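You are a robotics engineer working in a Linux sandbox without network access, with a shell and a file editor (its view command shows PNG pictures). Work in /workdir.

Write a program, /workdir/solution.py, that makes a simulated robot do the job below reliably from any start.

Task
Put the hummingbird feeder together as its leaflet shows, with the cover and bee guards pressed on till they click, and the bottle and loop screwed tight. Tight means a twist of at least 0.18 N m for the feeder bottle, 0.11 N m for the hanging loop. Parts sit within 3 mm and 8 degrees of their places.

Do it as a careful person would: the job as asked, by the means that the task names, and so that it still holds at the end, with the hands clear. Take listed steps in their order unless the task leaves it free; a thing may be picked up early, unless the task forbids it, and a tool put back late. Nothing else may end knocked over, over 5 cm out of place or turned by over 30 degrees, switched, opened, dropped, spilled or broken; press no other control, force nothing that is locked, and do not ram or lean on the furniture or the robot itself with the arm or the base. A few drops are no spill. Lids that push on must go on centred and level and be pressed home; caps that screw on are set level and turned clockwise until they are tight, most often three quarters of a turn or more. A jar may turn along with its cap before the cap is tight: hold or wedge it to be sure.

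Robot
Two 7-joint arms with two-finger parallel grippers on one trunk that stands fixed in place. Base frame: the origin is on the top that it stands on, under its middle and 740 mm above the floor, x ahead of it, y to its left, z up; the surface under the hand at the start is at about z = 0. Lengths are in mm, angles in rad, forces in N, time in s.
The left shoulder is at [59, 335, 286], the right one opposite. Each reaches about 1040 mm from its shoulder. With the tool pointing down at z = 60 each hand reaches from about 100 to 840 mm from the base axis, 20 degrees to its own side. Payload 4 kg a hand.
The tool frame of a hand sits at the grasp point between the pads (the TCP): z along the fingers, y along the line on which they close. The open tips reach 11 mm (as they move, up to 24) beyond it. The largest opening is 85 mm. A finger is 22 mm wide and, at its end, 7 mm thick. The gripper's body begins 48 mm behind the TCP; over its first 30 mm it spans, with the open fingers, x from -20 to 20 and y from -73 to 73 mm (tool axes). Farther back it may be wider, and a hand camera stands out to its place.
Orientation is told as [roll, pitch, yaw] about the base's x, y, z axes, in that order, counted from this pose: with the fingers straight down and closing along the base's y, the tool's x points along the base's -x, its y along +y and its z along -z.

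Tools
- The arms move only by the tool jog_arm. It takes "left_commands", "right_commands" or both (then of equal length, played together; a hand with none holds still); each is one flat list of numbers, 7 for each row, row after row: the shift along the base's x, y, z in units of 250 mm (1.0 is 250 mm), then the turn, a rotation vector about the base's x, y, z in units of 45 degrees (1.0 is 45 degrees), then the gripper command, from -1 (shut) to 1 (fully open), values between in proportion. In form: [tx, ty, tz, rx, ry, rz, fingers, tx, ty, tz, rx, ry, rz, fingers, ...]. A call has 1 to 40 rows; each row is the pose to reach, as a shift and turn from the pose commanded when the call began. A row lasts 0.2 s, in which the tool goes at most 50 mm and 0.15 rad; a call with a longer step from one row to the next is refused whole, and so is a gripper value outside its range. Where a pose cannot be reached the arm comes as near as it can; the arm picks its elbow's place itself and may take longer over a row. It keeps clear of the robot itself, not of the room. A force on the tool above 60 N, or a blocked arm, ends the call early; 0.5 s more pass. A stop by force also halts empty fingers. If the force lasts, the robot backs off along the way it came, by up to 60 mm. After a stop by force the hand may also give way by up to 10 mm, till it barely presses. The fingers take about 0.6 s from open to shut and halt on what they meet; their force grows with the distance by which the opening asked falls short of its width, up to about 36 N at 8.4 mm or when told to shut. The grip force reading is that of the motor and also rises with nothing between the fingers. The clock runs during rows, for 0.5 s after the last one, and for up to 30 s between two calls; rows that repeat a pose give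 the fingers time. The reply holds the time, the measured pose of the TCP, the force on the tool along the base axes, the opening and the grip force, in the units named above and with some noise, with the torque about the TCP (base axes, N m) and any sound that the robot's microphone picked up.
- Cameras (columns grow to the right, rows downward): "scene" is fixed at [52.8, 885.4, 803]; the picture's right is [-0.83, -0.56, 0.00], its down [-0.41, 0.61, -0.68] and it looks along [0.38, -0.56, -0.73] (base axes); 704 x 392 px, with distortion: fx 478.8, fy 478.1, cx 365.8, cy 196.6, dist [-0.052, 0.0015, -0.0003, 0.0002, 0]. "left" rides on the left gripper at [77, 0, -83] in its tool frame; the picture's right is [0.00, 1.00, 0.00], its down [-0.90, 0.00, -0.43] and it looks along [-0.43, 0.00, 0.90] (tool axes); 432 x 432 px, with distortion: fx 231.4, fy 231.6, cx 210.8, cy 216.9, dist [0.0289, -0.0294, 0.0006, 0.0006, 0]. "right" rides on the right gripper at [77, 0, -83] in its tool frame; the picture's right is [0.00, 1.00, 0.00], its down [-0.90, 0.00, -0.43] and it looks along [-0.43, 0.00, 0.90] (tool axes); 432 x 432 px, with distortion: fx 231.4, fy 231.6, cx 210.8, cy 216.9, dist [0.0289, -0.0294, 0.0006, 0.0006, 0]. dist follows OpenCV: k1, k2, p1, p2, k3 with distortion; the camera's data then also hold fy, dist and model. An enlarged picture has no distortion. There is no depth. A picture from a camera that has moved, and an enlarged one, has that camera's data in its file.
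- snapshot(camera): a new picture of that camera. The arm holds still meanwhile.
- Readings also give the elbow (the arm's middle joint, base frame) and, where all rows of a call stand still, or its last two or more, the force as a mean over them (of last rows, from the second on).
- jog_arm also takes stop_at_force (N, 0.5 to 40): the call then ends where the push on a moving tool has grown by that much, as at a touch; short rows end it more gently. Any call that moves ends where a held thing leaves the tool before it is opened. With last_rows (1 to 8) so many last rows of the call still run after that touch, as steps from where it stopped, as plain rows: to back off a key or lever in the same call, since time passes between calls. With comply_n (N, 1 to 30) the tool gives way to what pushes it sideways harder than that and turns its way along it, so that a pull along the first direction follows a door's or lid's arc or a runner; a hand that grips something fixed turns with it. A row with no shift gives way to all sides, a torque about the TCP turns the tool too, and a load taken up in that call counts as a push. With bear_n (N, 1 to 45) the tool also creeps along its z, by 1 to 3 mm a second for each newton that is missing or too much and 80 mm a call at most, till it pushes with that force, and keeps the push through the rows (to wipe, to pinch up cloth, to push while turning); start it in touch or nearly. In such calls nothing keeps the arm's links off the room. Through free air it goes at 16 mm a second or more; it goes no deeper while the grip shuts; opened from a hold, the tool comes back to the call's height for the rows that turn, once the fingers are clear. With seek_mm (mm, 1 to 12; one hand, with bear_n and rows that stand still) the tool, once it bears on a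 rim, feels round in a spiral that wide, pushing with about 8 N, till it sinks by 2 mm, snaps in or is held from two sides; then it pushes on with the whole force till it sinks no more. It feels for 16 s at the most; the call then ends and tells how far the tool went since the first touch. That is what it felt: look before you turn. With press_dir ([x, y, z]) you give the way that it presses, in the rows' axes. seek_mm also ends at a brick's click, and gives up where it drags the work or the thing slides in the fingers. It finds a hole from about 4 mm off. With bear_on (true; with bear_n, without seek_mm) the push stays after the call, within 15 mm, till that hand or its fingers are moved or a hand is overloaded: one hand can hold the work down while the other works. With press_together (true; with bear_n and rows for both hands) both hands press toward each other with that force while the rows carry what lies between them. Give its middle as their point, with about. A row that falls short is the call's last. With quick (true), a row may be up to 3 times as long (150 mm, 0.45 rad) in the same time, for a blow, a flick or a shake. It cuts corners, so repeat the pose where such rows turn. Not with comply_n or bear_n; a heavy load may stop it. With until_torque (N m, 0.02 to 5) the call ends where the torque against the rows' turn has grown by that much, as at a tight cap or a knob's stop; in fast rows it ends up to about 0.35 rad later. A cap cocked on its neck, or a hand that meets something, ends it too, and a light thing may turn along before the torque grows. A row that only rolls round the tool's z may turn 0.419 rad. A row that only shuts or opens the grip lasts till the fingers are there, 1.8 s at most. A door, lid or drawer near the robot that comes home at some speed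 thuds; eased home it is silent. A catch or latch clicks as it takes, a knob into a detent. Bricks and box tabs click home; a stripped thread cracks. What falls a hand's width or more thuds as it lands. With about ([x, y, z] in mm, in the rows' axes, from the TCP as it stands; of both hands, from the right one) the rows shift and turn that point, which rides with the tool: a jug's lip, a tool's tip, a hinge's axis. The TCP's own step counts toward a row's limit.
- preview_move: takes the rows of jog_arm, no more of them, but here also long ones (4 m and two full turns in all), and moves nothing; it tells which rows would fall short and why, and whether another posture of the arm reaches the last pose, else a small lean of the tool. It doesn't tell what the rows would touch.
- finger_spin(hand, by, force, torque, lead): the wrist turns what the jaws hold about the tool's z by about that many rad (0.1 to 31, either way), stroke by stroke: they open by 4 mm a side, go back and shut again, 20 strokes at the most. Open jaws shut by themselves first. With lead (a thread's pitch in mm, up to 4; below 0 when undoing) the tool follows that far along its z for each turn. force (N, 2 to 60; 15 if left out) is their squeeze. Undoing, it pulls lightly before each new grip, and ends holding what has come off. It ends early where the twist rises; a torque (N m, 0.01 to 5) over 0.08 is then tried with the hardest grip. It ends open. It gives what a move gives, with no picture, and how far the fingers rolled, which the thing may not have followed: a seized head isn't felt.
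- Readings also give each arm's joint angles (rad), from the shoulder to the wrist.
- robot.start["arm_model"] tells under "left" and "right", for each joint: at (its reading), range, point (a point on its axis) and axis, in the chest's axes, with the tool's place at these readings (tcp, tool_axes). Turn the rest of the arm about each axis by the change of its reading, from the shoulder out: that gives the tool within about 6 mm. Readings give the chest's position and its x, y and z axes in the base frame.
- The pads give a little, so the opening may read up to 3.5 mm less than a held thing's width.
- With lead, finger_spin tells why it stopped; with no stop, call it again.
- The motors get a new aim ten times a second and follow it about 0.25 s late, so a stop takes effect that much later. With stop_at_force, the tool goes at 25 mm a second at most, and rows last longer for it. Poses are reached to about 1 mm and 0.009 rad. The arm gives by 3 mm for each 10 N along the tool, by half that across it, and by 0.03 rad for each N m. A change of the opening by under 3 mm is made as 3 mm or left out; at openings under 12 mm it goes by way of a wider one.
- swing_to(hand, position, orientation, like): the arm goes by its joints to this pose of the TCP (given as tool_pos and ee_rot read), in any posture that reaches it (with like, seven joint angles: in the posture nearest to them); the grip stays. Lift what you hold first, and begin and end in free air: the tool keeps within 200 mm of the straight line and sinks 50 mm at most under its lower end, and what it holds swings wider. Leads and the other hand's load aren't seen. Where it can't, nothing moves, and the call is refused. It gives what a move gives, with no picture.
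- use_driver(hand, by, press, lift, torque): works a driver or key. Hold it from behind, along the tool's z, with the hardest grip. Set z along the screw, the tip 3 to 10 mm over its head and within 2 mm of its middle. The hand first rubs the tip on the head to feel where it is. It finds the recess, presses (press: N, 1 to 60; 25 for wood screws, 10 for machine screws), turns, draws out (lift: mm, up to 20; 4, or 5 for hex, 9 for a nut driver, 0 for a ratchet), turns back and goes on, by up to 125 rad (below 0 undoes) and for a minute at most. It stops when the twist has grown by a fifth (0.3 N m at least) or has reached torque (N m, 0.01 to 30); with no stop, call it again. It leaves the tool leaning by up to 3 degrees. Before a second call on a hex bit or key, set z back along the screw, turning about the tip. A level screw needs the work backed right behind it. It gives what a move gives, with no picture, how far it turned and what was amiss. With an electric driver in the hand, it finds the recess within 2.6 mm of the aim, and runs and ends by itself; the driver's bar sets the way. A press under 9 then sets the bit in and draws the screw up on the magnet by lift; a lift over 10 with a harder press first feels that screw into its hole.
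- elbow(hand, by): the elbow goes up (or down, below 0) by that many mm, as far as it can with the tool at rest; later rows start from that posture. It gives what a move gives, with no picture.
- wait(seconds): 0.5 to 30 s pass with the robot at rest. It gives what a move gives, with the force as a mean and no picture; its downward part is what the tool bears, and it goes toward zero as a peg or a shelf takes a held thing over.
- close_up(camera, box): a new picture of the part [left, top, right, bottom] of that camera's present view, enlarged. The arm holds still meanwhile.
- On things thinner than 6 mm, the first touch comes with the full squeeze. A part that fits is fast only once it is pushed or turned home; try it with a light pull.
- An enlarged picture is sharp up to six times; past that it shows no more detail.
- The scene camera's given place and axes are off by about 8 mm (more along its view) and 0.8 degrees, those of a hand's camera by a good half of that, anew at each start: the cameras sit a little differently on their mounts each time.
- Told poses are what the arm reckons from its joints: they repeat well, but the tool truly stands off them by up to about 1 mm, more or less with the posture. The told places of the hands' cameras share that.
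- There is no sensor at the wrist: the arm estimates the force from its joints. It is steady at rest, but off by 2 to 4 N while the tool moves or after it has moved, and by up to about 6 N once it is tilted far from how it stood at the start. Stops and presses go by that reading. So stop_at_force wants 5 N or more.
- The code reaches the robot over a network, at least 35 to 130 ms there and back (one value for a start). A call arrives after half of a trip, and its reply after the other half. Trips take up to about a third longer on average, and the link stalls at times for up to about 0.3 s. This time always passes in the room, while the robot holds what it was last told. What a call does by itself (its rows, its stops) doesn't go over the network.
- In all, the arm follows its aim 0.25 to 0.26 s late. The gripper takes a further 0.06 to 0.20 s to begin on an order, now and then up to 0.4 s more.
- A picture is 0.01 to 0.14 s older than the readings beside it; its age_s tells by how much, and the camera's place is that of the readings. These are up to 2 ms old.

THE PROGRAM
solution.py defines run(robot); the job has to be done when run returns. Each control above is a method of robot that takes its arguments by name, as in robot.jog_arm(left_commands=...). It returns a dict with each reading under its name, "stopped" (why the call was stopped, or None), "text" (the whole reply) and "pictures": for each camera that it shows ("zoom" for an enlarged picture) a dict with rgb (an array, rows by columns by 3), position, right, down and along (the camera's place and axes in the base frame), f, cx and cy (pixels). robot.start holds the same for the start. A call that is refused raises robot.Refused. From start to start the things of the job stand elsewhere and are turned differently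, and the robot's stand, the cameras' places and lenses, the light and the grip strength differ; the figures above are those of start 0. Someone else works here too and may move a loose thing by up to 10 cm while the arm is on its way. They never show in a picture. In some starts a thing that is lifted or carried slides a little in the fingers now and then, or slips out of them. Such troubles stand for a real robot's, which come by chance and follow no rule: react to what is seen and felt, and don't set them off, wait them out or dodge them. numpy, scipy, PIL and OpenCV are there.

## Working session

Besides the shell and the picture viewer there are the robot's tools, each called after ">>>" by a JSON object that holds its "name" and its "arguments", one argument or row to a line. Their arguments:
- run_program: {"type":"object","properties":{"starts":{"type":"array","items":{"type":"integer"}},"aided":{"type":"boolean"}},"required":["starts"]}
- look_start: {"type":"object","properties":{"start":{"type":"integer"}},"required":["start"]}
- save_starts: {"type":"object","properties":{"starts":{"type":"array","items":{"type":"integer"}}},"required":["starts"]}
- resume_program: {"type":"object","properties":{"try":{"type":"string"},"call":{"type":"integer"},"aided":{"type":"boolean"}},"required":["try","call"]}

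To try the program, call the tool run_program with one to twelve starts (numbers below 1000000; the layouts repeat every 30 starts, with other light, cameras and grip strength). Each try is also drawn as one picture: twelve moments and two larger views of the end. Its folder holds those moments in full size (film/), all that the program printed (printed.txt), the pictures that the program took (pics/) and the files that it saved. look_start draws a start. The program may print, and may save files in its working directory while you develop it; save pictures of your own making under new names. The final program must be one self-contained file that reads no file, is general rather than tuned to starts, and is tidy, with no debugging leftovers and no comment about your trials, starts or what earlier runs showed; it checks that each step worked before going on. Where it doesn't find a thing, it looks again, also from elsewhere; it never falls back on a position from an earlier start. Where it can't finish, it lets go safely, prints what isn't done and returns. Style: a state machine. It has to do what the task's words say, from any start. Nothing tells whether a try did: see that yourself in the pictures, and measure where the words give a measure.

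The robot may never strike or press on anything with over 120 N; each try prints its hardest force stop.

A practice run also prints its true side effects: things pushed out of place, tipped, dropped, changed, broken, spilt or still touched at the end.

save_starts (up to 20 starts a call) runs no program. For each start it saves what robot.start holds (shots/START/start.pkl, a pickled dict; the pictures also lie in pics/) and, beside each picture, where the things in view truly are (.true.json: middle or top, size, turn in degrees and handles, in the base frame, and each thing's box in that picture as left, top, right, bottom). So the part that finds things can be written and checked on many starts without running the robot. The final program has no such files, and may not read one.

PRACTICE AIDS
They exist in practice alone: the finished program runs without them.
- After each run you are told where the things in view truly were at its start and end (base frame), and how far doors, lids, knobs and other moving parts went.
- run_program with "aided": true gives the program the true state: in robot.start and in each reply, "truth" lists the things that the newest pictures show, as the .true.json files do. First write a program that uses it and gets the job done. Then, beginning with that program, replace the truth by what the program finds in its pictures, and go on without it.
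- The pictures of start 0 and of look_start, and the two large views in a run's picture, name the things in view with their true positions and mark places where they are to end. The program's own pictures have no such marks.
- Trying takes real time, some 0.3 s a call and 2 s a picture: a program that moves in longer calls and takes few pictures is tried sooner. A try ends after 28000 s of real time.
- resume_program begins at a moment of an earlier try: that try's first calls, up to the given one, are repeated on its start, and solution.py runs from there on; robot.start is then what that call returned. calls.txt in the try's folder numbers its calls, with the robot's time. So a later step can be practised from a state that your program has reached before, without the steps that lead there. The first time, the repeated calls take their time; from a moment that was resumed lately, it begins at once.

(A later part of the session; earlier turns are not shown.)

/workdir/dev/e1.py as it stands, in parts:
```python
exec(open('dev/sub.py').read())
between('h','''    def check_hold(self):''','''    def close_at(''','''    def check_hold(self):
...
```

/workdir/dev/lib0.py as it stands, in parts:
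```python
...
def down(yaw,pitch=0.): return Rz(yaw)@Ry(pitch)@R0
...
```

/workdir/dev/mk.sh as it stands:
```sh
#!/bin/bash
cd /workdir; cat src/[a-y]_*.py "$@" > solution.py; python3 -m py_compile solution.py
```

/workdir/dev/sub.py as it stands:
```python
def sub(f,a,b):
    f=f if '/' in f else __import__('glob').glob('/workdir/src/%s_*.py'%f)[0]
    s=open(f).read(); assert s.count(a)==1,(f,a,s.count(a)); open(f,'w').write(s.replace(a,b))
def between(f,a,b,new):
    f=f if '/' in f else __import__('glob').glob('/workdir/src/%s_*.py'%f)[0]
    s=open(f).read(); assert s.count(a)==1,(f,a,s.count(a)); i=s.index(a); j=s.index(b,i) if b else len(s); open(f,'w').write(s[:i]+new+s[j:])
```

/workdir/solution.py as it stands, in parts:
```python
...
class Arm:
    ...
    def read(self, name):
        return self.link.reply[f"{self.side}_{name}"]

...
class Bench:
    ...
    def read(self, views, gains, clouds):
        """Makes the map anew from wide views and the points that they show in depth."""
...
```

>>> {"name": "run_program", "arguments": {
  "starts": [32,33,35,38,46,52],
  "aided": true
}}

```text
start 32: the program ran to its end; ended at 951 s after 646 calls; force stops 0; side effects: none; picture: runs/054_start32/film.png
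truly, at the start (base frame, mm): feeder basin middle [284.0, 186.0, 12.0], turned -97.0 degrees; perch ring middle [194.0, -33.0, 12.0], turned -90.0 degrees; feeder flower middle [358.0, 337.0, 5.0], turned 18.0 degrees; feeder flower middle [476.0, -23.0, 5.0], turned 132.0 degrees; feeder flower middle [184.0, 225.0, 5.0], turned 88.0 degrees; feeder flower middle [442.0, -116.0, 5.0], turned 60.0 degrees; ant moat middle [394.0, 202.0, 11.0], turned 162.0 degrees; feeder cover middle [215.0, 354.0, 17.0], turned -153.0 degrees; bee guard middle [338.0, -107.0, 7.0], turned -94.0 degrees; bee guard middle [464.0, 321.0, 7.0], turned 158.0 degrees; bee guard middle [538.0, -24.0, 7.0], turned 177.0 degrees; bee guard middle [445.0, -222.0, 7.0], turned 35.0 degrees; feeder bottle middle [398.0, 416.0, 28.0], turned 3.0 degrees; hanging loop middle [383.0, 39.0, 10.0], turned -147.0 degrees; feeder leaflet middle [634.0, 260.0, 133.0], turned -90.0 degrees; sealing ring middle [385.0, -220.0, 5.0], turned -90.0 degrees
truly, at the end (base frame, mm): feeder basin middle [389.0, 167.0, 12.0], turned -124.0 degrees; perch ring middle [390.0, 167.0, 26.0], turned -59.0 degrees; feeder flower middle [425.0, 188.0, 33.0], turned -11.0 degrees; feeder flower middle [368.0, 203.0, 33.0], turned 73.0 degrees; feeder flower middle [411.0, 133.0, 33.0], turned 52.0 degrees; feeder flower middle [355.0, 146.0, 33.0], turned -43.0 degrees; ant moat middle [390.0, 167.0, 160.0], turned 141.0 degrees; feeder cover middle [389.0, 167.0, 34.0], turned 121.0 degrees; bee guard middle [411.0, 132.0, 42.0], turned 4.0 degrees; bee guard middle [355.0, 146.0, 42.0], turned 82.0 degrees; bee guard middle [424.0, 188.0, 42.0], turned 130.0 degrees; bee guard middle [368.0, 202.0, 42.0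], turned -24.0 degrees; feeder bottle middle [389.0, 167.0, 110.0], turned -126.0 degrees; hanging loop middle [383.0, 39.0, 10.0], turned -147.0 degrees; feeder leaflet middle [634.0, 260.0, 133.0], turned -90.0 degrees; topping cup middle [360.0, -595.0, 17.0], turned -90.0 degrees
truly, parts that move: spinner crank turns from 0 (shut) to 360 (open) degrees: 0 at the start, 0 to 0 on the way, 0 at the end
[127 192s] lay_basin: the basin has slipped out of the fingers
[179 280s] fetch: the fingers did not get a good hold of the basin
[182 282s] fetch: the basin is not where it was
[528 779s] the bottle is tight at 0.36 N m
[547 811s] mount: the left hand finds no clear pose within reach
  DROP ant moat [276. -18. 209.] lean 0.3 [([239.0, -21.0, 11.0], 0)]
[569 838s] mount: the ant moat has slipped out of the fingers
[619 915s] mount: the left hand finds no clear pose within reach
[646 951s] not done: hanging loop

start 33: the program ran to its end; ended at 791 s after 555 calls; force stops 0; side effects: none; picture: runs/054_start33/film.png
truly, at the start (base frame, mm): feeder basin middle [239.0, 306.0, 12.0], turned 95.0 degrees; perch ring middle [239.0, 146.0, 12.0], turned -90.0 degrees; feeder flower middle [362.0, 276.0, 5.0], turned 102.0 degrees; feeder flower middle [382.0, 341.0, 5.0], turned 155.0 degrees; feeder flower middle [359.0, 18.0, 5.0], turned -29.0 degrees; feeder flower middle [479.0, -33.0, 5.0], turned -90.0 degrees; ant moat middle [366.0, 175.0, 11.0], turned 127.0 degrees; feeder cover middle [162.0, 475.0, 17.0], turned 120.0 degrees; bee guard middle [301.0, 409.0, 7.0], turned 35.0 degrees; bee guard middle [410.0, 5.0, 7.0], turned 158.0 degrees; bee guard middle [447.0, 227.0, 7.0], turned -72.0 degrees; bee guard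 middle [417.0, 107.0, 7.0], turned 5.0 degrees; feeder bottle middle [376.0, 462.0, 28.0], turned -90.0 degrees; hanging loop middle [164.0, 11.0, 10.0], turned 117.0 degrees; feeder leaflet middle [585.0, 408.0, 133.0], turned -91.0 degrees; sealing ring middle [335.0, -70.0, 5.0], turned -90.0 degrees
truly, at the end (base frame, mm): feeder basin middle [489.0, 20.0, 12.0], turned -68.0 degrees; perch ring middle [489.0, 20.0, 26.0], turned 168.0 degrees; feeder flower middle [481.0, -20.0, 33.0], turned 30.0 degrees; feeder flower middle [497.0, 60.0, 33.0], turned -6.0 degrees; feeder flower middle [448.0, 28.0, 33.0], turned 170.0 degrees; feeder flower middle [528.0, 13.0, 33.0], turned 136.0 degrees; ant moat middle [489.0, 20.0, 160.0], turned 119.0 degrees; feeder cover middle [489.0, 20.0, 34.0], turned -101.0 degrees; bee guard middle [497.0, 60.0, 42.0], turned -131.0 degrees; bee guard middle [529.0, 12.0, 42.0], turned 25.0 degrees; bee guard middle [481.0, -20.0, 42.0], turned 179.0 degrees; bee guard middle [449.0, 28.0, 42.0], turned -156.0 degrees; feeder bottle middle [489.0, 20.0, 110.0], turned 131.0 degrees; hanging loop middle [164.0, 11.0, 10.0], turned 117.0 degrees; lid middle [720.0, -20.0, 354.0], turned 170.0 degrees; salad oil bottle middle [720.0, -20.0, 259.0], turned 170.0 degrees
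truly, parts that move: spinner crank turns from 0 (shut) to 360 (open) degrees: 0 at the start, 0 to 0 on the way, 0 at the end
[434 622s] the bottle is tight at 0.38 N m
[453 650s] mount: the left hand finds no clear pose within reach
  DROP ant moat [372. 174. 175.] lean 0.1 [([395.0, 126.0, 11.0], 0)]
[475 675s] mount: the ant moat has slipped out of the fingers
[524 750s] mount: the left hand finds no clear pose within reach
[555 791s] not done: hanging loop

start 35: the program ran to its end; ended at 779 s after 567 calls; force stops 0; side effects: none; picture: runs/054_start35/film.png
truly, at the start (base frame, mm): feeder basin middle [295.0, 261.0, 12.0], turned -78.0 degrees; perch ring middle [247.0, 73.0, 12.0], turned -97.0 degrees; feeder flower middle [459.0, -31.0, 5.0], turned 158.0 degrees; feeder flower middle [259.0, 381.0, 5.0], turned 153.0 degrees; feeder flower middle [536.0, 74.0, 5.0], turned 146.0 degrees; feeder flower middle [459.0, 234.0, 5.0], turned 133.0 degrees; ant moat middle [411.0, 344.0, 11.0], turned -114.0 degrees; feeder cover middle [158.0, 469.0, 17.0], turned 3.0 degrees; bee guard middle [389.0, 438.0, 7.0], turned 140.0 degrees; bee guard middle [148.0, 310.0, 7.0], turned -53.0 degrees; bee guard middle [466.0, 19.0, 7.0], turned -82.0 degrees; bee guard middle [226.0, -38.0, 7.0], turned -174.0 degrees; feeder bottle middle [477.0, 476.0, 28.0], turned 100.0 degrees; hanging loop middle [488.0, 138.0, 10.0], turned 119.0 degrees; feeder leaflet middle [635.0, 348.0, 133.0], turned -91.0 degrees; sealing ring middle [385.0, -120.0, 5.0], turned -90.0 degrees
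truly, at the end (base frame, mm): feeder basin middle [382.0, 172.0, 12.0], turned -152.0 degrees; perch ring middle [382.0, 173.0, 26.0], turned -157.0 degrees; feeder flower middle [352.0, 144.0, 33.0], turned 112.0 degrees; feeder flower middle [411.0, 143.0, 33.0], turned 87.0 degrees; feeder flower middle [411.0, 201.0, 33.0], turned 163.0 degrees; feeder flower middle [354.0, 202.0, 33.0], turned 32.0 degrees; ant moat middle [382.0, 172.0, 160.0], turned 167.0 degrees; feeder cover middle [382.0, 172.0, 34.0], turned -135.0 degrees; bee guard middle [411.0, 201.0, 42.0], turned 34.0 degrees; bee guard middle [353.0, 144.0, 42.0], turned -173.0 degrees; bee guard middle [411.0, 143.0, 42.0], turned -122.0 degrees; bee guard middle [353.0, 202.0, 42.0], turned 170.0 degrees; feeder bottle middle [382.0, 172.0, 110.0], turned 37.0 degrees; hanging loop middle [488.0, 138.0, 10.0], turned 119.0 degrees; feeder leaflet middle [635.0, 348.0, 133.0], turned -91.0 degrees; sealing ring middle [385.0, -120.0, 5.0], turned -90.0 degrees
truly, parts that move: spinner crank turns from 0 (shut) to 360 (open) degrees: 0 at the start, 0 to 0 on the way, 0 at the end
[433 592s] the bottle is tight at 0.39 N m
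[452 621s] mount: the left hand finds no clear pose within reach
  DROP ant moat [420. 366. 197.] lean 0.1 [([415.0, 377.0, 24.0], 83)]
[474 647s] mount: the ant moat has slipped out of the fingers
[540 745s] mount: the left hand finds no clear pose within reach
[567 779s] not done: hanging loop

start 38: the program ran to its end; ended at 941 s after 637 calls; force stops 0; side effects: none; picture: runs/054_start38/film.png
truly, at the start (base frame, mm): feeder basin middle [252.0, 299.0, 12.0], turned -90.0 degrees; perch ring middle [164.0, 127.0, 12.0], turned -180.0 degrees; feeder flower middle [362.0, 41.0, 5.0], turned 81.0 degrees; feeder flower middle [188.0, 438.0, 5.0], turned 157.0 degrees; feeder flower middle [288.0, 135.0, 5.0], turned 42.0 degrees; feeder flower middle [496.0, 140.0, 5.0], turned 101.0 degrees; ant moat middle [375.0, 428.0, 11.0], turned -104.0 degrees; feeder cover middle [60.0, 451.0, 17.0], turned -88.0 degrees; bee guard middle [148.0, 356.0, 7.0], turned -96.0 degrees; bee guard middle [377.0, 122.0, 7.0], turned 167.0 degrees; bee guard middle [345.0, 86.0, 7.0], turned -70.0 degrees; bee guard middle [282.0, 14.0, 7.0], turned 73.0 degrees; feeder bottle middle [394.0, 309.0, 28.0], turned -136.0 degrees; hanging loop middle [433.0, -13.0, 10.0], turned -98.0 degrees; feeder leaflet middle [584.0, 410.0, 133.0], turned -90.0 degrees; sealing ring middle [335.0, -70.0, 5.0], turned -90.0 degrees
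truly, at the end (base frame, mm): feeder basin middle [479.0, 31.0, 12.0], turned 165.0 degrees; perch ring middle [480.0, 31.0, 26.0], turned 93.0 degrees; feeder flower middle [481.0, 72.0, 33.0], turned -1.0 degrees; feeder flower middle [520.0, 30.0, 33.0], turned 104.0 degrees; feeder flower middle [478.0, -11.0, 33.0], turned -37.0 degrees; feeder flower middle [438.0, 32.0, 33.0], turned 8.0 degrees; ant moat middle [479.0, 30.0, 160.0], turned 151.0 degrees; feeder cover middle [479.0, 31.0, 34.0], turned 88.0 degrees; bee guard middle [478.0, -10.0, 42.0], turned 177.0 degrees; bee guard middle [438.0, 32.0, 42.0], turned 75.0 degrees; bee guard middle [520.0, 30.0, 42.0], turned -146.0 degrees; bee guard middle [480.0, 72.0, 42.0], turned -63.0 degrees; feeder bottle middle [479.0, 31.0, 110.0], turned -158.0 degrees; hanging loop middle [404.0, 187.0, 8.0], turned 22.0 degrees; lid middle [720.0, -20.0, 354.0], turned 170.0 degrees; salad oil bottle middle [720.0, -20.0, 259.0], turned 170.0 degrees
truly, parts that move: spinner crank turns from 0 (shut) to 360 (open) degrees: 0 at the start, 0 to 0 on the way, 0 at the end
[145 221s] mount: the left hand finds no clear pose within reach
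[482 722s] the bottle is tight at 0.34 N m
[501 752s] mount: the left hand finds no clear pose within reach
  DROP ant moat [372. 302. 209.] lean 0.3 [([428.0, 263.0, 11.0], 0)]
[561 834s] mount: the ant moat has slipped out of the fingers
[610 907s] mount: the left hand finds no clear pose within reach
[637 941s] not done: hanging loop

start 46: the program ran to its end; ended at 1016 s after 686 calls; force stops 0; side effects: none; picture: runs/054_start46/film.png
truly, at the start (base frame, mm): feeder basin middle [220.0, 91.0, 12.0], turned -77.0 degrees; perch ring middle [157.0, -85.0, 12.0], turned -90.0 degrees; feeder flower middle [329.0, -170.0, 5.0], turned 63.0 degrees; feeder flower middle [313.0, 190.0, 5.0], turned 90.0 degrees; feeder flower middle [300.0, -54.0, 5.0], turned -132.0 degrees; feeder flower middle [440.0, -250.0, 5.0], turned -163.0 degrees; ant moat middle [394.0, 132.0, 11.0], turned -98.0 degrees; feeder cover middle [239.0, 314.0, 17.0], turned 102.0 degrees; bee guard middle [332.0, 130.0, 7.0], turned 59.0 degrees; bee guard middle [322.0, 21.0, 7.0], turned 7.0 degrees; bee guard middle [360.0, -124.0, 7.0], turned -98.0 degrees; bee guard middle [386.0, -181.0, 7.0], turned 99.0 degrees; feeder bottle middle [410.0, 361.0, 28.0], turned -99.0 degrees; feeder leaflet middle [577.0, 178.0, 133.0], turned -91.0 degrees; sealing ring middle [335.0, -270.0, 5.0], turned -90.0 degrees; salad oil bottle middle [720.0, -220.0, 259.0], turned 170.0 degrees
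truly, at the end (base frame, mm): feeder basin middle [262.0, 64.0, 12.0], turned -156.0 degrees; perch ring middle [262.0, 64.0, 26.0], turned -127.0 degrees; feeder flower middle [229.0, 88.0, 33.0], turned -92.0 degrees; feeder flower middle [239.0, 31.0, 33.0], turned -52.0 degrees; feeder flower middle [286.0, 98.0, 33.0], turned 146.0 degrees; feeder flower middle [295.0, 41.0, 33.0], turned 86.0 degrees; ant moat middle [263.0, 64.0, 160.0], turned -69.0 degrees; feeder cover middle [262.0, 64.0, 34.0], turned -36.0 degrees; bee guard middle [296.0, 40.0, 42.0], turned -23.0 degrees; bee guard middle [229.0, 89.0, 42.0], turned -70.0 degrees; bee guard middle [238.0, 31.0, 42.0], turned -90.0 degrees; bee guard middle [287.0, 98.0, 42.0], turned 19.0 degrees; feeder bottle middle [262.0, 64.0, 110.0], turned 168.0 degrees; hanging loop middle [58.0, 95.0, 10.0], turned 88.0 degrees; feeder leaflet middle [577.0, 178.0, 133.0], turned -91.0 degrees; topping cup middle [310.0, -645.0, 17.0], turned -90.0 degrees
truly, parts that move: spinner crank turns from 0 (shut) to 360 (open) degrees: 0 at the start, 0 to 0 on the way, 0 at the end
[148 223s] mount: the cover has turned in the fingers
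[150 225s] recover: the cover has slipped out of the fingers
[244 376s] mount: the cover does not go into its place
[553 819s] the bottle is tight at 0.34 N m
[572 848s] mount: the left hand finds no clear pose within reach
  DROP ant moat [372. 206. 207.] lean 0.1 [([385.0, 242.0, 24.0], 83)]
[594 876s] mount: the ant moat has slipped out of the fingers
[659 980s] mount: the left hand finds no clear pose within reach
[686 1016s] not done: hanging loop

start 52: the program ran to its end; ended at 818 s after 538 calls; force stops 0; side effects: none; picture: runs/054_start52/film.png
truly, at the start (base frame, mm): feeder basin middle [213.0, 275.0, 12.0], turned -180.0 degrees; perch ring middle [252.0, 122.0, 12.0], turned -87.0 degrees; feeder flower middle [399.0, 145.0, 5.0], turned 164.0 degrees; feeder flower middle [319.0, -27.0, 5.0], turned -147.0 degrees; feeder flower middle [522.0, 63.0, 5.0], turned -23.0 degrees; feeder flower middle [412.0, 267.0, 5.0], turned -16.0 degrees; ant moat middle [353.0, 341.0, 11.0], turned 157.0 degrees; feeder cover middle [118.0, 475.0, 17.0], turned -168.0 degrees; bee guard middle [382.0, 0.0, 7.0], turned -106.0 degrees; bee guard middle [151.0, -45.0, 7.0], turned -131.0 degrees; bee guard middle [447.0, 332.0, 7.0], turned 142.0 degrees; bee guard middle [468.0, 69.0, 7.0], turned -117.0 degrees; feeder bottle middle [413.0, 507.0, 28.0], turned -105.0 degrees; hanging loop middle [113.0, 118.0, 10.0], turned 133.0 degrees; sealing ring middle [335.0, -120.0, 5.0], turned -90.0 degrees; medium fountain tier middle [360.0, -220.0, 14.0], turned -90.0 degrees
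truly, at the end (base frame, mm): perch ring middle [485.0, -45.0, 26.0], turned 177.0 degrees; feeder flower middle [482.0, -85.0, 33.0], turned 163.0 degrees; feeder flower middle [443.0, -43.0, 33.0], turned 150.0 degrees; feeder flower middle [525.0, -46.0, 33.0], turned -101.0 degrees; feeder flower middle [485.0, -4.0, 33.0], turned -122.0 degrees; ant moat middle [485.0, -45.0, 160.0], turned 130.0 degrees; feeder cover middle [484.0, -45.0, 34.0], turned -2.0 degrees; bee guard middle [486.0, -4.0, 42.0], turned 177.0 degrees; bee guard middle [525.0, -46.0, 42.0], turned -177.0 degrees; bee guard middle [483.0, -86.0, 42.0], turned -161.0 degrees; bee guard middle [443.0, -43.0, 42.0], turned 120.0 degrees; feeder bottle middle [484.0, -45.0, 110.0], turned -173.0 degrees; hanging loop middle [113.0, 118.0, 10.0], turned 133.0 degrees; lid middle [720.0, -70.0, 354.0], turned 170.0 degrees; salad oil bottle middle [720.0, -70.0, 259.0], turned 170.0 degrees; spinner crank middle [714.0, -250.0, 288.0], turned to 0.0 degrees (shut 0.0, open 360.0)
truly, parts that move: spinner crank turns from 0 (shut) to 360 (open) degrees: 0 at the start, 0 to 0 on the way, 0 at the end
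[403 612s] the bottle is tight at 0.44 N m
[422 642s] mount: the left hand finds no clear pose within reach
  DROP ant moat [372. 350. 185.] lean 0.3 [([379.0, 362.0, 24.0], 83)]
[444 671s] mount: the ant moat has slipped out of the fingers
[509 776s] mount: the left hand finds no clear pose within reach
[538 818s] not done: hanging loop
```

```bash
cd /workdir && dev/mk.sh && for r in 053_start102 053_start37 054_start46; do echo "== $r"; n=$(grep -n "cover does not go" runs/$r/log.txt | head -1 | cut -d: -f1); head -n $n runs/$r/log.txt | tac | sed '/== FETCH/q' | tac | grep -v "^  #.*jog [0-9]*  \[" | grep -v "^  #.*st6" | head -16 | cut -c1-190; done
```

```text
== 053_start102
== FETCH cover real 319
   reached left [262.8 400.8  41.2] twist -2.69 lean -10 cost 0.3
   fit #124.4 sup 0.99 len 503 reach 8 [260.8 398.3   0. ] moved [0.8 0.3 0. ] yaw 12.4 0.1s
   located cover [260.8 398.3  16.5] yaw 12 up 1.0 T [261.0, 399.0, 17.0] d=[0.2 0.7 0.5] yaw 12.0 tilt 0 z [0.0, 33.0]
   reached left [262.9 401.6  41.2] twist -2.48 lean -10 cost 2.3
   fit #127.5 sup 0.99 len 506 reach 8 [260.6 398.4   0. ] moved [-0.2  0.2  0. ] yaw 12.4 0.1s
   located cover [260.6 398.4  16.5] yaw 12 up 1.0 T [261.0, 399.0, 17.0] d=[0.4 0.6 0.5] yaw 12.0 tilt 0 z [0.0, 33.0]
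   reached left [262.7 401.7  41.2] twist -2.48 lean -10 cost 0.3
  #131 t185 l jog 14 st8 [262.9, 402.2, 40.7] F [-0.3, 0.6, 0.0] g 54.1 J [-0.3  0.5  0.2  2.5 -0.5  0.4 -0. ]
== MOUNT cover real 331
   reached left [461.8  28.4  57.6] twist -2.50 lean -10 cost 0.0
   fit #135.6 sup 1.00 len 246 reach 6 [457.9  29.7   0. ] moved [0.2 1.1 0. ] yaw -15.0 0.0s
   feeder [457.9  29.7   0. ] yaw -15.0 T [458.0, 29.0, 12.0] d=[ 0.1 -0.7  0. ] yaw -102.0 tilt 0 z [0.0, 24.0]
   held T [372.0, 28.0, 86.0] d=[-0.3 -0.   0.6] yaw -45.0 tilt 0 z [69.0, 103.0]
     foot [458.2  29.4  24.3]
     foot [459.4  28.3  24.2]
== 053_start37
== FETCH cover real 327
   reached left [198.9 456.9  41.9] twist -3.10 lean -18 cost 0.6
   fit #124.4 sup 0.99 len 498 reach 8 [194.4 454.6   0. ] moved [0.4 2.6 0. ] yaw -41.1 0.1s
   located cover [194.4 454.6  16.5] yaw -41 up 1.0 T [193.0, 453.0, 17.0] d=[-1.4 -1.6  0.5] yaw 49.0 tilt 0 z [0.0, 33.0]
   reached left [201.4 455.1  41.9] twist -3.80 lean -18 cost 2.6
   fit #127.5 sup 1.00 len 496 reach 8 [194.3 454.2   0. ] moved [-0.1 -0.4  0. ] yaw -41.2 0.1s
   located cover [194.3 454.2  16.5] yaw -41 up 1.0 T [193.0, 453.0, 17.0] d=[-1.3 -1.2  0.5] yaw 49.0 tilt 0 z [0.0, 33.0]
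   reached left [201.3 454.7  41.9] twist -3.80 lean -18 cost 0.6
  #131 t194 l jog 14 st8 [200.4, 454.6, 41.7] F [1.7, -0.2, 1.6] g 54.0 J [-0.6  0.6 -0.1  2.4  0.4  0.5  0. ]
== MOUNT cover real 339
   reached left [388.9 133.1  58.7] twist -3.92 lean -18 cost 0.0
   fit #135.6 sup 0.98 len 196 reach 6 [387.4 140.3   0. ] moved [0.1 0.2 0. ] yaw -15.0 0.0s
   feeder [387.4 140.3   0. ] yaw -15.0 T [387.0, 140.0, 12.0] d=[-0.4 -0.3  0. ] yaw -74.0 tilt 0 z [0.0, 24.0]
   held T [365.0, 221.0, 82.0] d=[-0.3 -1.5 -3.5] yaw -30.0 tilt 1 z [64.0, 100.0]
     foot [387.7 140.1  22.3]
     foot [389.1 139.3  21.9]
== 054_start46
== FETCH cover real 399
   reached left [254.9 319.1  41.9] twist -3.87 lean -18 cost 0.6
   fit #194.19 sup 1.00 len 494 reach 8 [251.4 324.5   0. ] moved [1.4 0.5 0. ] yaw 11.6 0.1s
   located cover [251.4 324.5  16.5] yaw 12 up 1.0 T [251.0, 325.0, 17.0] d=[-0.4  0.5  0.5] yaw 102.0 tilt 0 z [0.0, 33.0]
   reached left [257.2 320.7  41.9] twist -3.68 lean -18 cost 2.6
   fit #197.20 sup 1.00 len 493 reach 8 [251.4 324.3   0. ] moved [ 0.  -0.2  0. ] yaw 11.5 0.1s
   located cover [251.4 324.3  16.5] yaw 12 up 1.0 T [251.0, 325.0, 17.0] d=[-0.4  0.7  0.5] yaw 102.0 tilt 0 z [0.0, 33.0]
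   reached left [257.2 320.4  41.9] twist -3.68 lean -18 cost 0.6
  #201 t309 l jog 14 st8 [257.0, 321.4, 41.8] F [-0.2, -2.1, -1.3] g 54.4 J [ 0.2  0.6 -0.1  2.4  0.3  0.5  0.1]
== MOUNT cover real 428
   reached left [260.8  61.9  59.1] twist -3.79 lean -18 cost 0.0
   fit #205.21 sup 0.97 len 217 reach 6 [261.1  69.4   0. ] moved [0.5 0.5 0. ] yaw -0.0 0.0s
   feeder [261.1  69.4   0. ] yaw -0.0 T [261.0, 70.0, 12.0] d=[-0.1  0.6  0. ] yaw -76.0 tilt 0 z [0.0, 24.0]
   held T [260.0, 153.0, 82.0] d=[ 0.2 -0.3 -3.1] yaw 45.0 tilt 1 z [64.0, 99.0]
     foot [262.2  69.6  22. ]
     foot [262.4  68.7  21.9]
```

```bash
cd /workdir && for s in 35 46; do echo "== $s"; n=$(grep -n "^DROP" runs/054_start$s/log.txt | head -1 | cut -d: -f1); tail -n +$n runs/054_start$s/log.txt | sed -n '/== FETCH/,$p' | grep -v "fit #" | head -24 | cut -c1-170; done
```

```text
== 35
== FETCH ant moat real 927
  #518 t710 l jog 18  [412.7, 376.8, 111.3] F [0.1, -1.6, 0.6] g 60.1 J [-0.1  0.4  0.1  2.1 -0.1  0.7  0.2]
   reached left [412. 378. 111.] twist -3.28 lean -0 cost 16.0
   located ant moat [416.  377.8  25. ] yaw 128 up 0.1 T [415.0, 377.0, 24.0] d=[-1.  -0.8 -1. ] yaw -139.0 tilt 83 z [-11.0, 59.0]
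  #521 t715 l jog 20  [372.5, 433.9, 87.6] F [-0.2, -1.1, 0.1] g 75.9 J [-0.8  0.7  0.3  2.3 -1.1  1.1 -0.2]
   reached left [405.6 391.2  33.3] twist -1.09 lean -45 cost 0.0
  #522 t716 l jog 2  [387.4, 413.4, 62.9] F [-0.2, -1.5, -1.3] g 75.9 J [-0.7  0.8  0.3  2.3 -1.3  1.  -0.1]
  #523 t720 l jog 14 st8 [406.4, 390.3, 33.2] F [-0.8, -1.0, -1.5] g 75.9 J [-0.7  0.8  0.2  2.3 -1.4  0.9  0. ]
  #524 t721 l jog 3  [406.3, 390.1, 33.1] F [-0.9, -2.3, -0.3] g 53.6 J [-0.7  0.8  0.2  2.3 -1.4  0.9  0. ]
  #526 t725 l jog 16  [452.8, 343.2, 78.4] F [0.5, -1.3, -0.3] g 53.6 J [ 1.   0.9  0.9  1.9 -0.1  0.7 -1.7]
  #527 t727 l elb 0  [452.6, 343.1, 78.2] F [1.5, -0.9, -1.4] g 53.6 J [ 0.7  0.8  0.4  1.9  0.5  0.8 -2.3]
   reached left [452.  344.   31.5] twist -1.61 lean 38 cost 0.1
  #528 t728 l jog 2  [452.3, 343.1, 50.3] F [1.1, -1.0, -0.3] g 53.6 J [ 0.7  0.8  0.4  1.9  0.5  0.7 -2.4]
  #529 t732 l jog 13 st6 [452.4, 343.1, 27.9] F [1.3, -1.1, 1.0] g 53.6 J [ 0.7  0.9  0.4  1.9  0.5  0.7 -2.4] STOP13
     foot [452.1 350.   -0.6]
  #530 t733 l jog 2  [452.5, 343.1, 27.9] F [1.2, -0.9, 0.7] g 53.6 J [ 0.7  0.9  0.4  1.9  0.5  0.7 -2.4]
  #531 t734 l jog 3  [452.5, 343.1, 27.9] F [1.2, -1.0, 0.5] g 75.9 J [ 0.7  0.9  0.4  1.9  0.5  0.7 -2.4]
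  #532 t735 l jog 2  [452.5, 343.5, 73.3] F [2.2, -2.1, -0.9] g 75.9 J [ 0.7  0.8  0.4  1.9  0.5  0.8 -2.3]
== CHOOSE ant moat real 966
== FETCH ant moat real 966
  #534 t738 l jog 8  [452.6, 348.9, 104.1] F [-1.2, -1.2, 1.0] g 69.9 J [-0.   0.5  0.   2.  -0.   0.7 -1.5]
   reached left [452.1 350.   27.1] twist -1.62 lean -0 cost 0.0
   located ant moat [452.5 351.9  11. ] yaw 90 up 1.0 T [452.0, 351.0, 11.0] d=[-0.5 -0.9  0. ] yaw -162.0 tilt 0 z [0.0, 22.0]
  #537 t739 l jog 2  [453.2, 351.6, 103.9] F [-0.6, -1.8, 0.4] g 69.9 J [-0.1  0.5  0.   2.  -0.   0.7 -1.5]
== 46
== FETCH ant moat real 1246
  #637 t943 l jog 20  [381.8, 242.4, 111.2] F [-0.1, -1.9, -0.1] g 60.0 J [ 0.5  0.4  0.2  2.2 -0.1  0.6  0.4]
   reached left [382. 242. 111.] twist -3.40 lean -0 cost 16.0
   located ant moat [385.1 240.6  25. ] yaw 61 up 0.1 T [385.0, 242.0, 24.0] d=[-0.1  1.4 -1. ] yaw -40.0 tilt 83 z [-14.0, 62.0]
  #640 t948 l jog 16  [415.9, 296.2, 95.0] F [-0.4, 0.1, 2.8] g 76.0 J [ 0.   0.8  0.5  1.8 -0.7  1.3 -0.2]
   reached left [392.8 254.6  34.2] twist -1.85 lean -38 cost 0.3
  #641 t949 l jog 2  [404.3, 277.9, 68.0] F [0.0, -0.8, 0.8] g 76.0 J [ 0.   0.8  0.4  1.9 -0.8  1.2 -0.2]
  #642 t952 l jog 15 st8 [392.1, 255.5, 34.4] F [1.4, 0.7, 0.5] g 76.0 J [ 0.1  0.9  0.4  1.9 -0.8  1.1 -0.1]
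  #643 t954 l jog 3  [392.2, 255.7, 34.7] F [1.1, -0.2, 4.3] g 53.5 J [ 0.1  0.9  0.4  1.9 -0.8  1.1 -0.1]
  #645 t958 l jog 14  [387.6, 167.0, 78.2] F [0.3, -2.8, -2.9] g 53.5 J [ 1.5  1.2  1.2  1.7 -0.4  1.3 -1.8]
  #646 t961 l elb 0  [387.9, 166.9, 77.9] F [-0.2, -2.9, -3.0] g 53.5 J [ 1.   0.9  0.2  1.7  0.4  1.2 -2.6]
   reached left [388.  166.4  31.1] twist -1.11 lean 45 cost 0.2
  #647 t962 l jog 2  [387.3, 167.3, 49.8] F [1.1, -2.5, -2.0] g 53.5 J [ 1.   0.9  0.2  1.7  0.4  1.2 -2.6]
  #648 t966 l jog 13 st6 [388.0, 167.0, 28.2] F [-0.9, -2.5, -3.0] g 53.5 J [ 1.   1.   0.2  1.6  0.4  1.2 -2.7] STOP13
     foot [388.3 173.8   0.1]
  #649 t966 l jog 2  [387.8, 167.1, 28.2] F [-0.8, -2.7, -3.0] g 53.5 J [ 1.   1.   0.2  1.7  0.4  1.2 -2.7]
  #650 t968 l jog 3  [387.8, 167.1, 28.1] F [-0.9, -2.5, -3.2] g 76.0 J [ 1.   1.   0.2  1.7  0.4  1.2 -2.7]
  #651 t969 l jog 2  [387.6, 166.7, 73.4] F [0.0, -3.4, -2.9] g 76.0 J [ 1.   0.9  0.2  1.7  0.4  1.2 -2.6]
== CHOOSE ant moat real 1282
== FETCH ant moat real 1282
  #653 t972 l jog 9  [388.2, 174.6, 104.5] F [-0.9, -1.1, -2.4] g 70.0 J [ 0.4  0.4 -0.   2.1  0.   0.6 -2. ]
   reached left [388.3 173.8  27.1] twist -1.13 lean -0 cost 0.0
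   located ant moat [387.7 173.8  11. ] yaw 90 up 1.0 T [388.0, 175.0, 11.0] d=[0.3 1.2 0. ] yaw -53.0 tilt 0 z [0.0, 22.0]
  #656 t973 l jog 2  [388.1, 174.5, 104.2] F [-0.9, -1.2, -2.4] g 70.0 J [ 0.4  0.4 -0.   2.1  0.   0.6 -2. ]
```

```bash
cd /workdir && r=053_start102; n=$(grep -n "cover does not go" runs/$r/log.txt | head -1 | cut -d: -f1); head -n $n runs/$r/log.txt | grep "foot" | tail -19 | tr -s ' ' | tr '\n' ';'; echo; tail -n +$n runs/$r/log.txt | grep -v "^  #" | head -22 | cut -c1-170; python /tmp/lint.py | head -14; awk 'length>120' solution.py | head -3; sed -n 1,8p solution.py; grep -n "def turn_over" -A24 solution.py
```

```text
 foot [458.2 29.4 24.3]; foot [459.4 28.3 24.2]; foot [459.2 30.4 24.2]; foot [457.9 31.5 24.1]; foot [456.1 30.2 24.4]; foot [457.5 28.9 24.1]; foot [458. 28. 24.3]; foot [460. 27.5 24. ]; foot [460.3 28.2 24.4]; foot [460.8 29.8 24.4]; foot [460.4 31.7 24.1]; foot [459.2 32. 24.2]; foot [457.4 32.7 24.1]; foot [456.5 32.1 24.1]; foot [455.8 31.3 24.1]; foot [454.8 28.9 24.3]; foot [456.2 27.8 24.3]; foot [456.3 27. 24.1]; foot [458.5 26.4 24.2];
>> mount: the cover does not go into its place
== RECOVER cover real 435
   reached left [296.  -35.2  43.6] twist -2.41 lean -10 cost 3.5
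     foot [292.2 -34.4   5.9]
== CHOOSE cover real 447
== FETCH cover real 447
   reached left [292.2 -34.4  39.6] twist -2.40 lean -0 cost 0.0
   fit #184.7 sup 0.98 len 518 reach 8 [293.3 -34.7   0. ] moved [ 1.1 -0.3  0. ] yaw -60.0 0.1s
   located cover [293.3 -34.7  16.5] yaw -60 up 1.0 T [293.0, -35.0, 17.0] d=[-0.3 -0.3  0.5] yaw -60.0 tilt 0 z [0.0, 33.0]
   reached left [293.3 -34.7  39.6] twist -2.40 lean -0 cost 0.0
== MOUNT cover real 456
   reached left [458.2  29.5  56.4] twist -2.49 lean 0 cost 0.0
   fit #192.8 sup 1.00 len 313 reach 6 [458.3  27.5   0. ] moved [ 0.4 -2.2  0. ] yaw -15.0 0.0s
   feeder [458.3  27.5   0. ] yaw -15.0 T [459.0, 27.0, 12.0] d=[ 0.7 -0.5  0. ] yaw -101.0 tilt 0 z [0.0, 24.0]
   held T [374.0, 30.0, 86.0] d=[ 1.1 -0.   0.7] yaw -45.0 tilt 0 z [69.0, 102.0]
     foot [458.7  27.1  17.8]
== PRESS cover real 467
   reached left [458.7  27.1  73.7] twist -2.49 lean -0 cost 0.0
   fit #200.9 sup 0.99 len 483 reach 6 [458.3  27.5   0. ] moved [-0.5  0.4  0. ] yaw -45.2 0.0s
   feeder [458.3  27.5   0. ] yaw -45.2 T [459.0, 27.0, 35.0] d=[ 0.7 -0.5  1.5] yaw -45.0 tilt 0 z [18.0, 51.0]
   last cover T [459.0, 27.0, 35.0] d=[ 0.7 -0.5  1.5] yaw -45.0 tilt 0 z [18.0, 51.0]
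>> the cover has clicked
once __matmul__ 84
once __len__ 879
once survey 1786
once choose 1807
once clear_way 1833
once fetch 1838
once turn_over 1852
once lay_basin 1875
once press 1904
once screw 1924
once confirm 1972
once recover 1985
once finish 1997
attr set()
"""Puts the hummingbird feeder together in the order of its leaflet.

The left hand does the work, guided by its own camera. The right hand holds the feeder
against turning while the bottle and the loop are tightened, and measures their twist.
Lengths are in mm, angles in rad, forces in N.
"""
import functools
import heapq
1852:    def turn_over(self):
1853-        """Passes a part that lay upside down to the helper, which takes it by its top and stands it on the table."""
1854-        hand, helper, kind = self.hand, self.helper, self.part.kind
1855-        hand.travel(MEETING)
1856-        passed = Part(kind, hand.load)
1857-        _, across, up = passed.frame.R[:, 2]
1858-        point = passed.frame.apply(UP * (kind.wall[0] + tip_reach(kind.width)))
1859-        facing = tool_pose(point, -PI / 2, math.atan2(-across, up))
1860-        self.errand = helper.reach([Option(0, facing.back(110), facing, kind.opening)])
1861-        crossed = facing @ upright([0, 0, 0], math.copysign(PI / 2, -helper.read("joint angles")[TOOL_ROLL]))
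1862-        helper.go(crossed.back(110))
1863-        helper.grip(passed, crossed, kind.gaps)
1864-        hand.held, helper.held = None, self.part
1865-        self.part.frame = upright(point * [1, 1, 0])
1866-        hand.fingers(kind.opening)
1867-        hand.go(hand.aim.back(110))
1868-        helper.go(facing)
1869-        self.errand = None
1870-        hand.travel(hand.from_polar(FAR_STATIONS[0]))
1871-        self.put_aside(helper, stand=True)
1872-        self.park_helper()
1873-        return State.CHOOSE
1874-
1875-    def lay_basin(self):
1876-        self.hand.put_down([(0, upright(self.bench.site, yaw)) for yaw in YAWS])
```

```bash
cd /workdir && python - <<'E'
exec(open('dev/sub.py').read())
sub('a','''The left hand does the work, guided by its own camera. The right hand holds the feeder
against turning while the bottle and the loop are tightened, and measures their twist.
''','''The left hand does the work, guided by its own camera. The right hand holds the feeder
against turning while the bottle and the loop are tightened, and measures their twist;
it also helps to turn over a part that has fallen upside down.
''')
E
dev/mk.sh && cp -r src dev/src_055 && cp solution.py dev/clean_055.py && grep -c "" solution.py && grep -n "DEV\|truth\|open(" solution.py | head; md5sum solution.py
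```

```text
2161
2c89e1e204a554a95120be328a6d3fe4  solution.py
```

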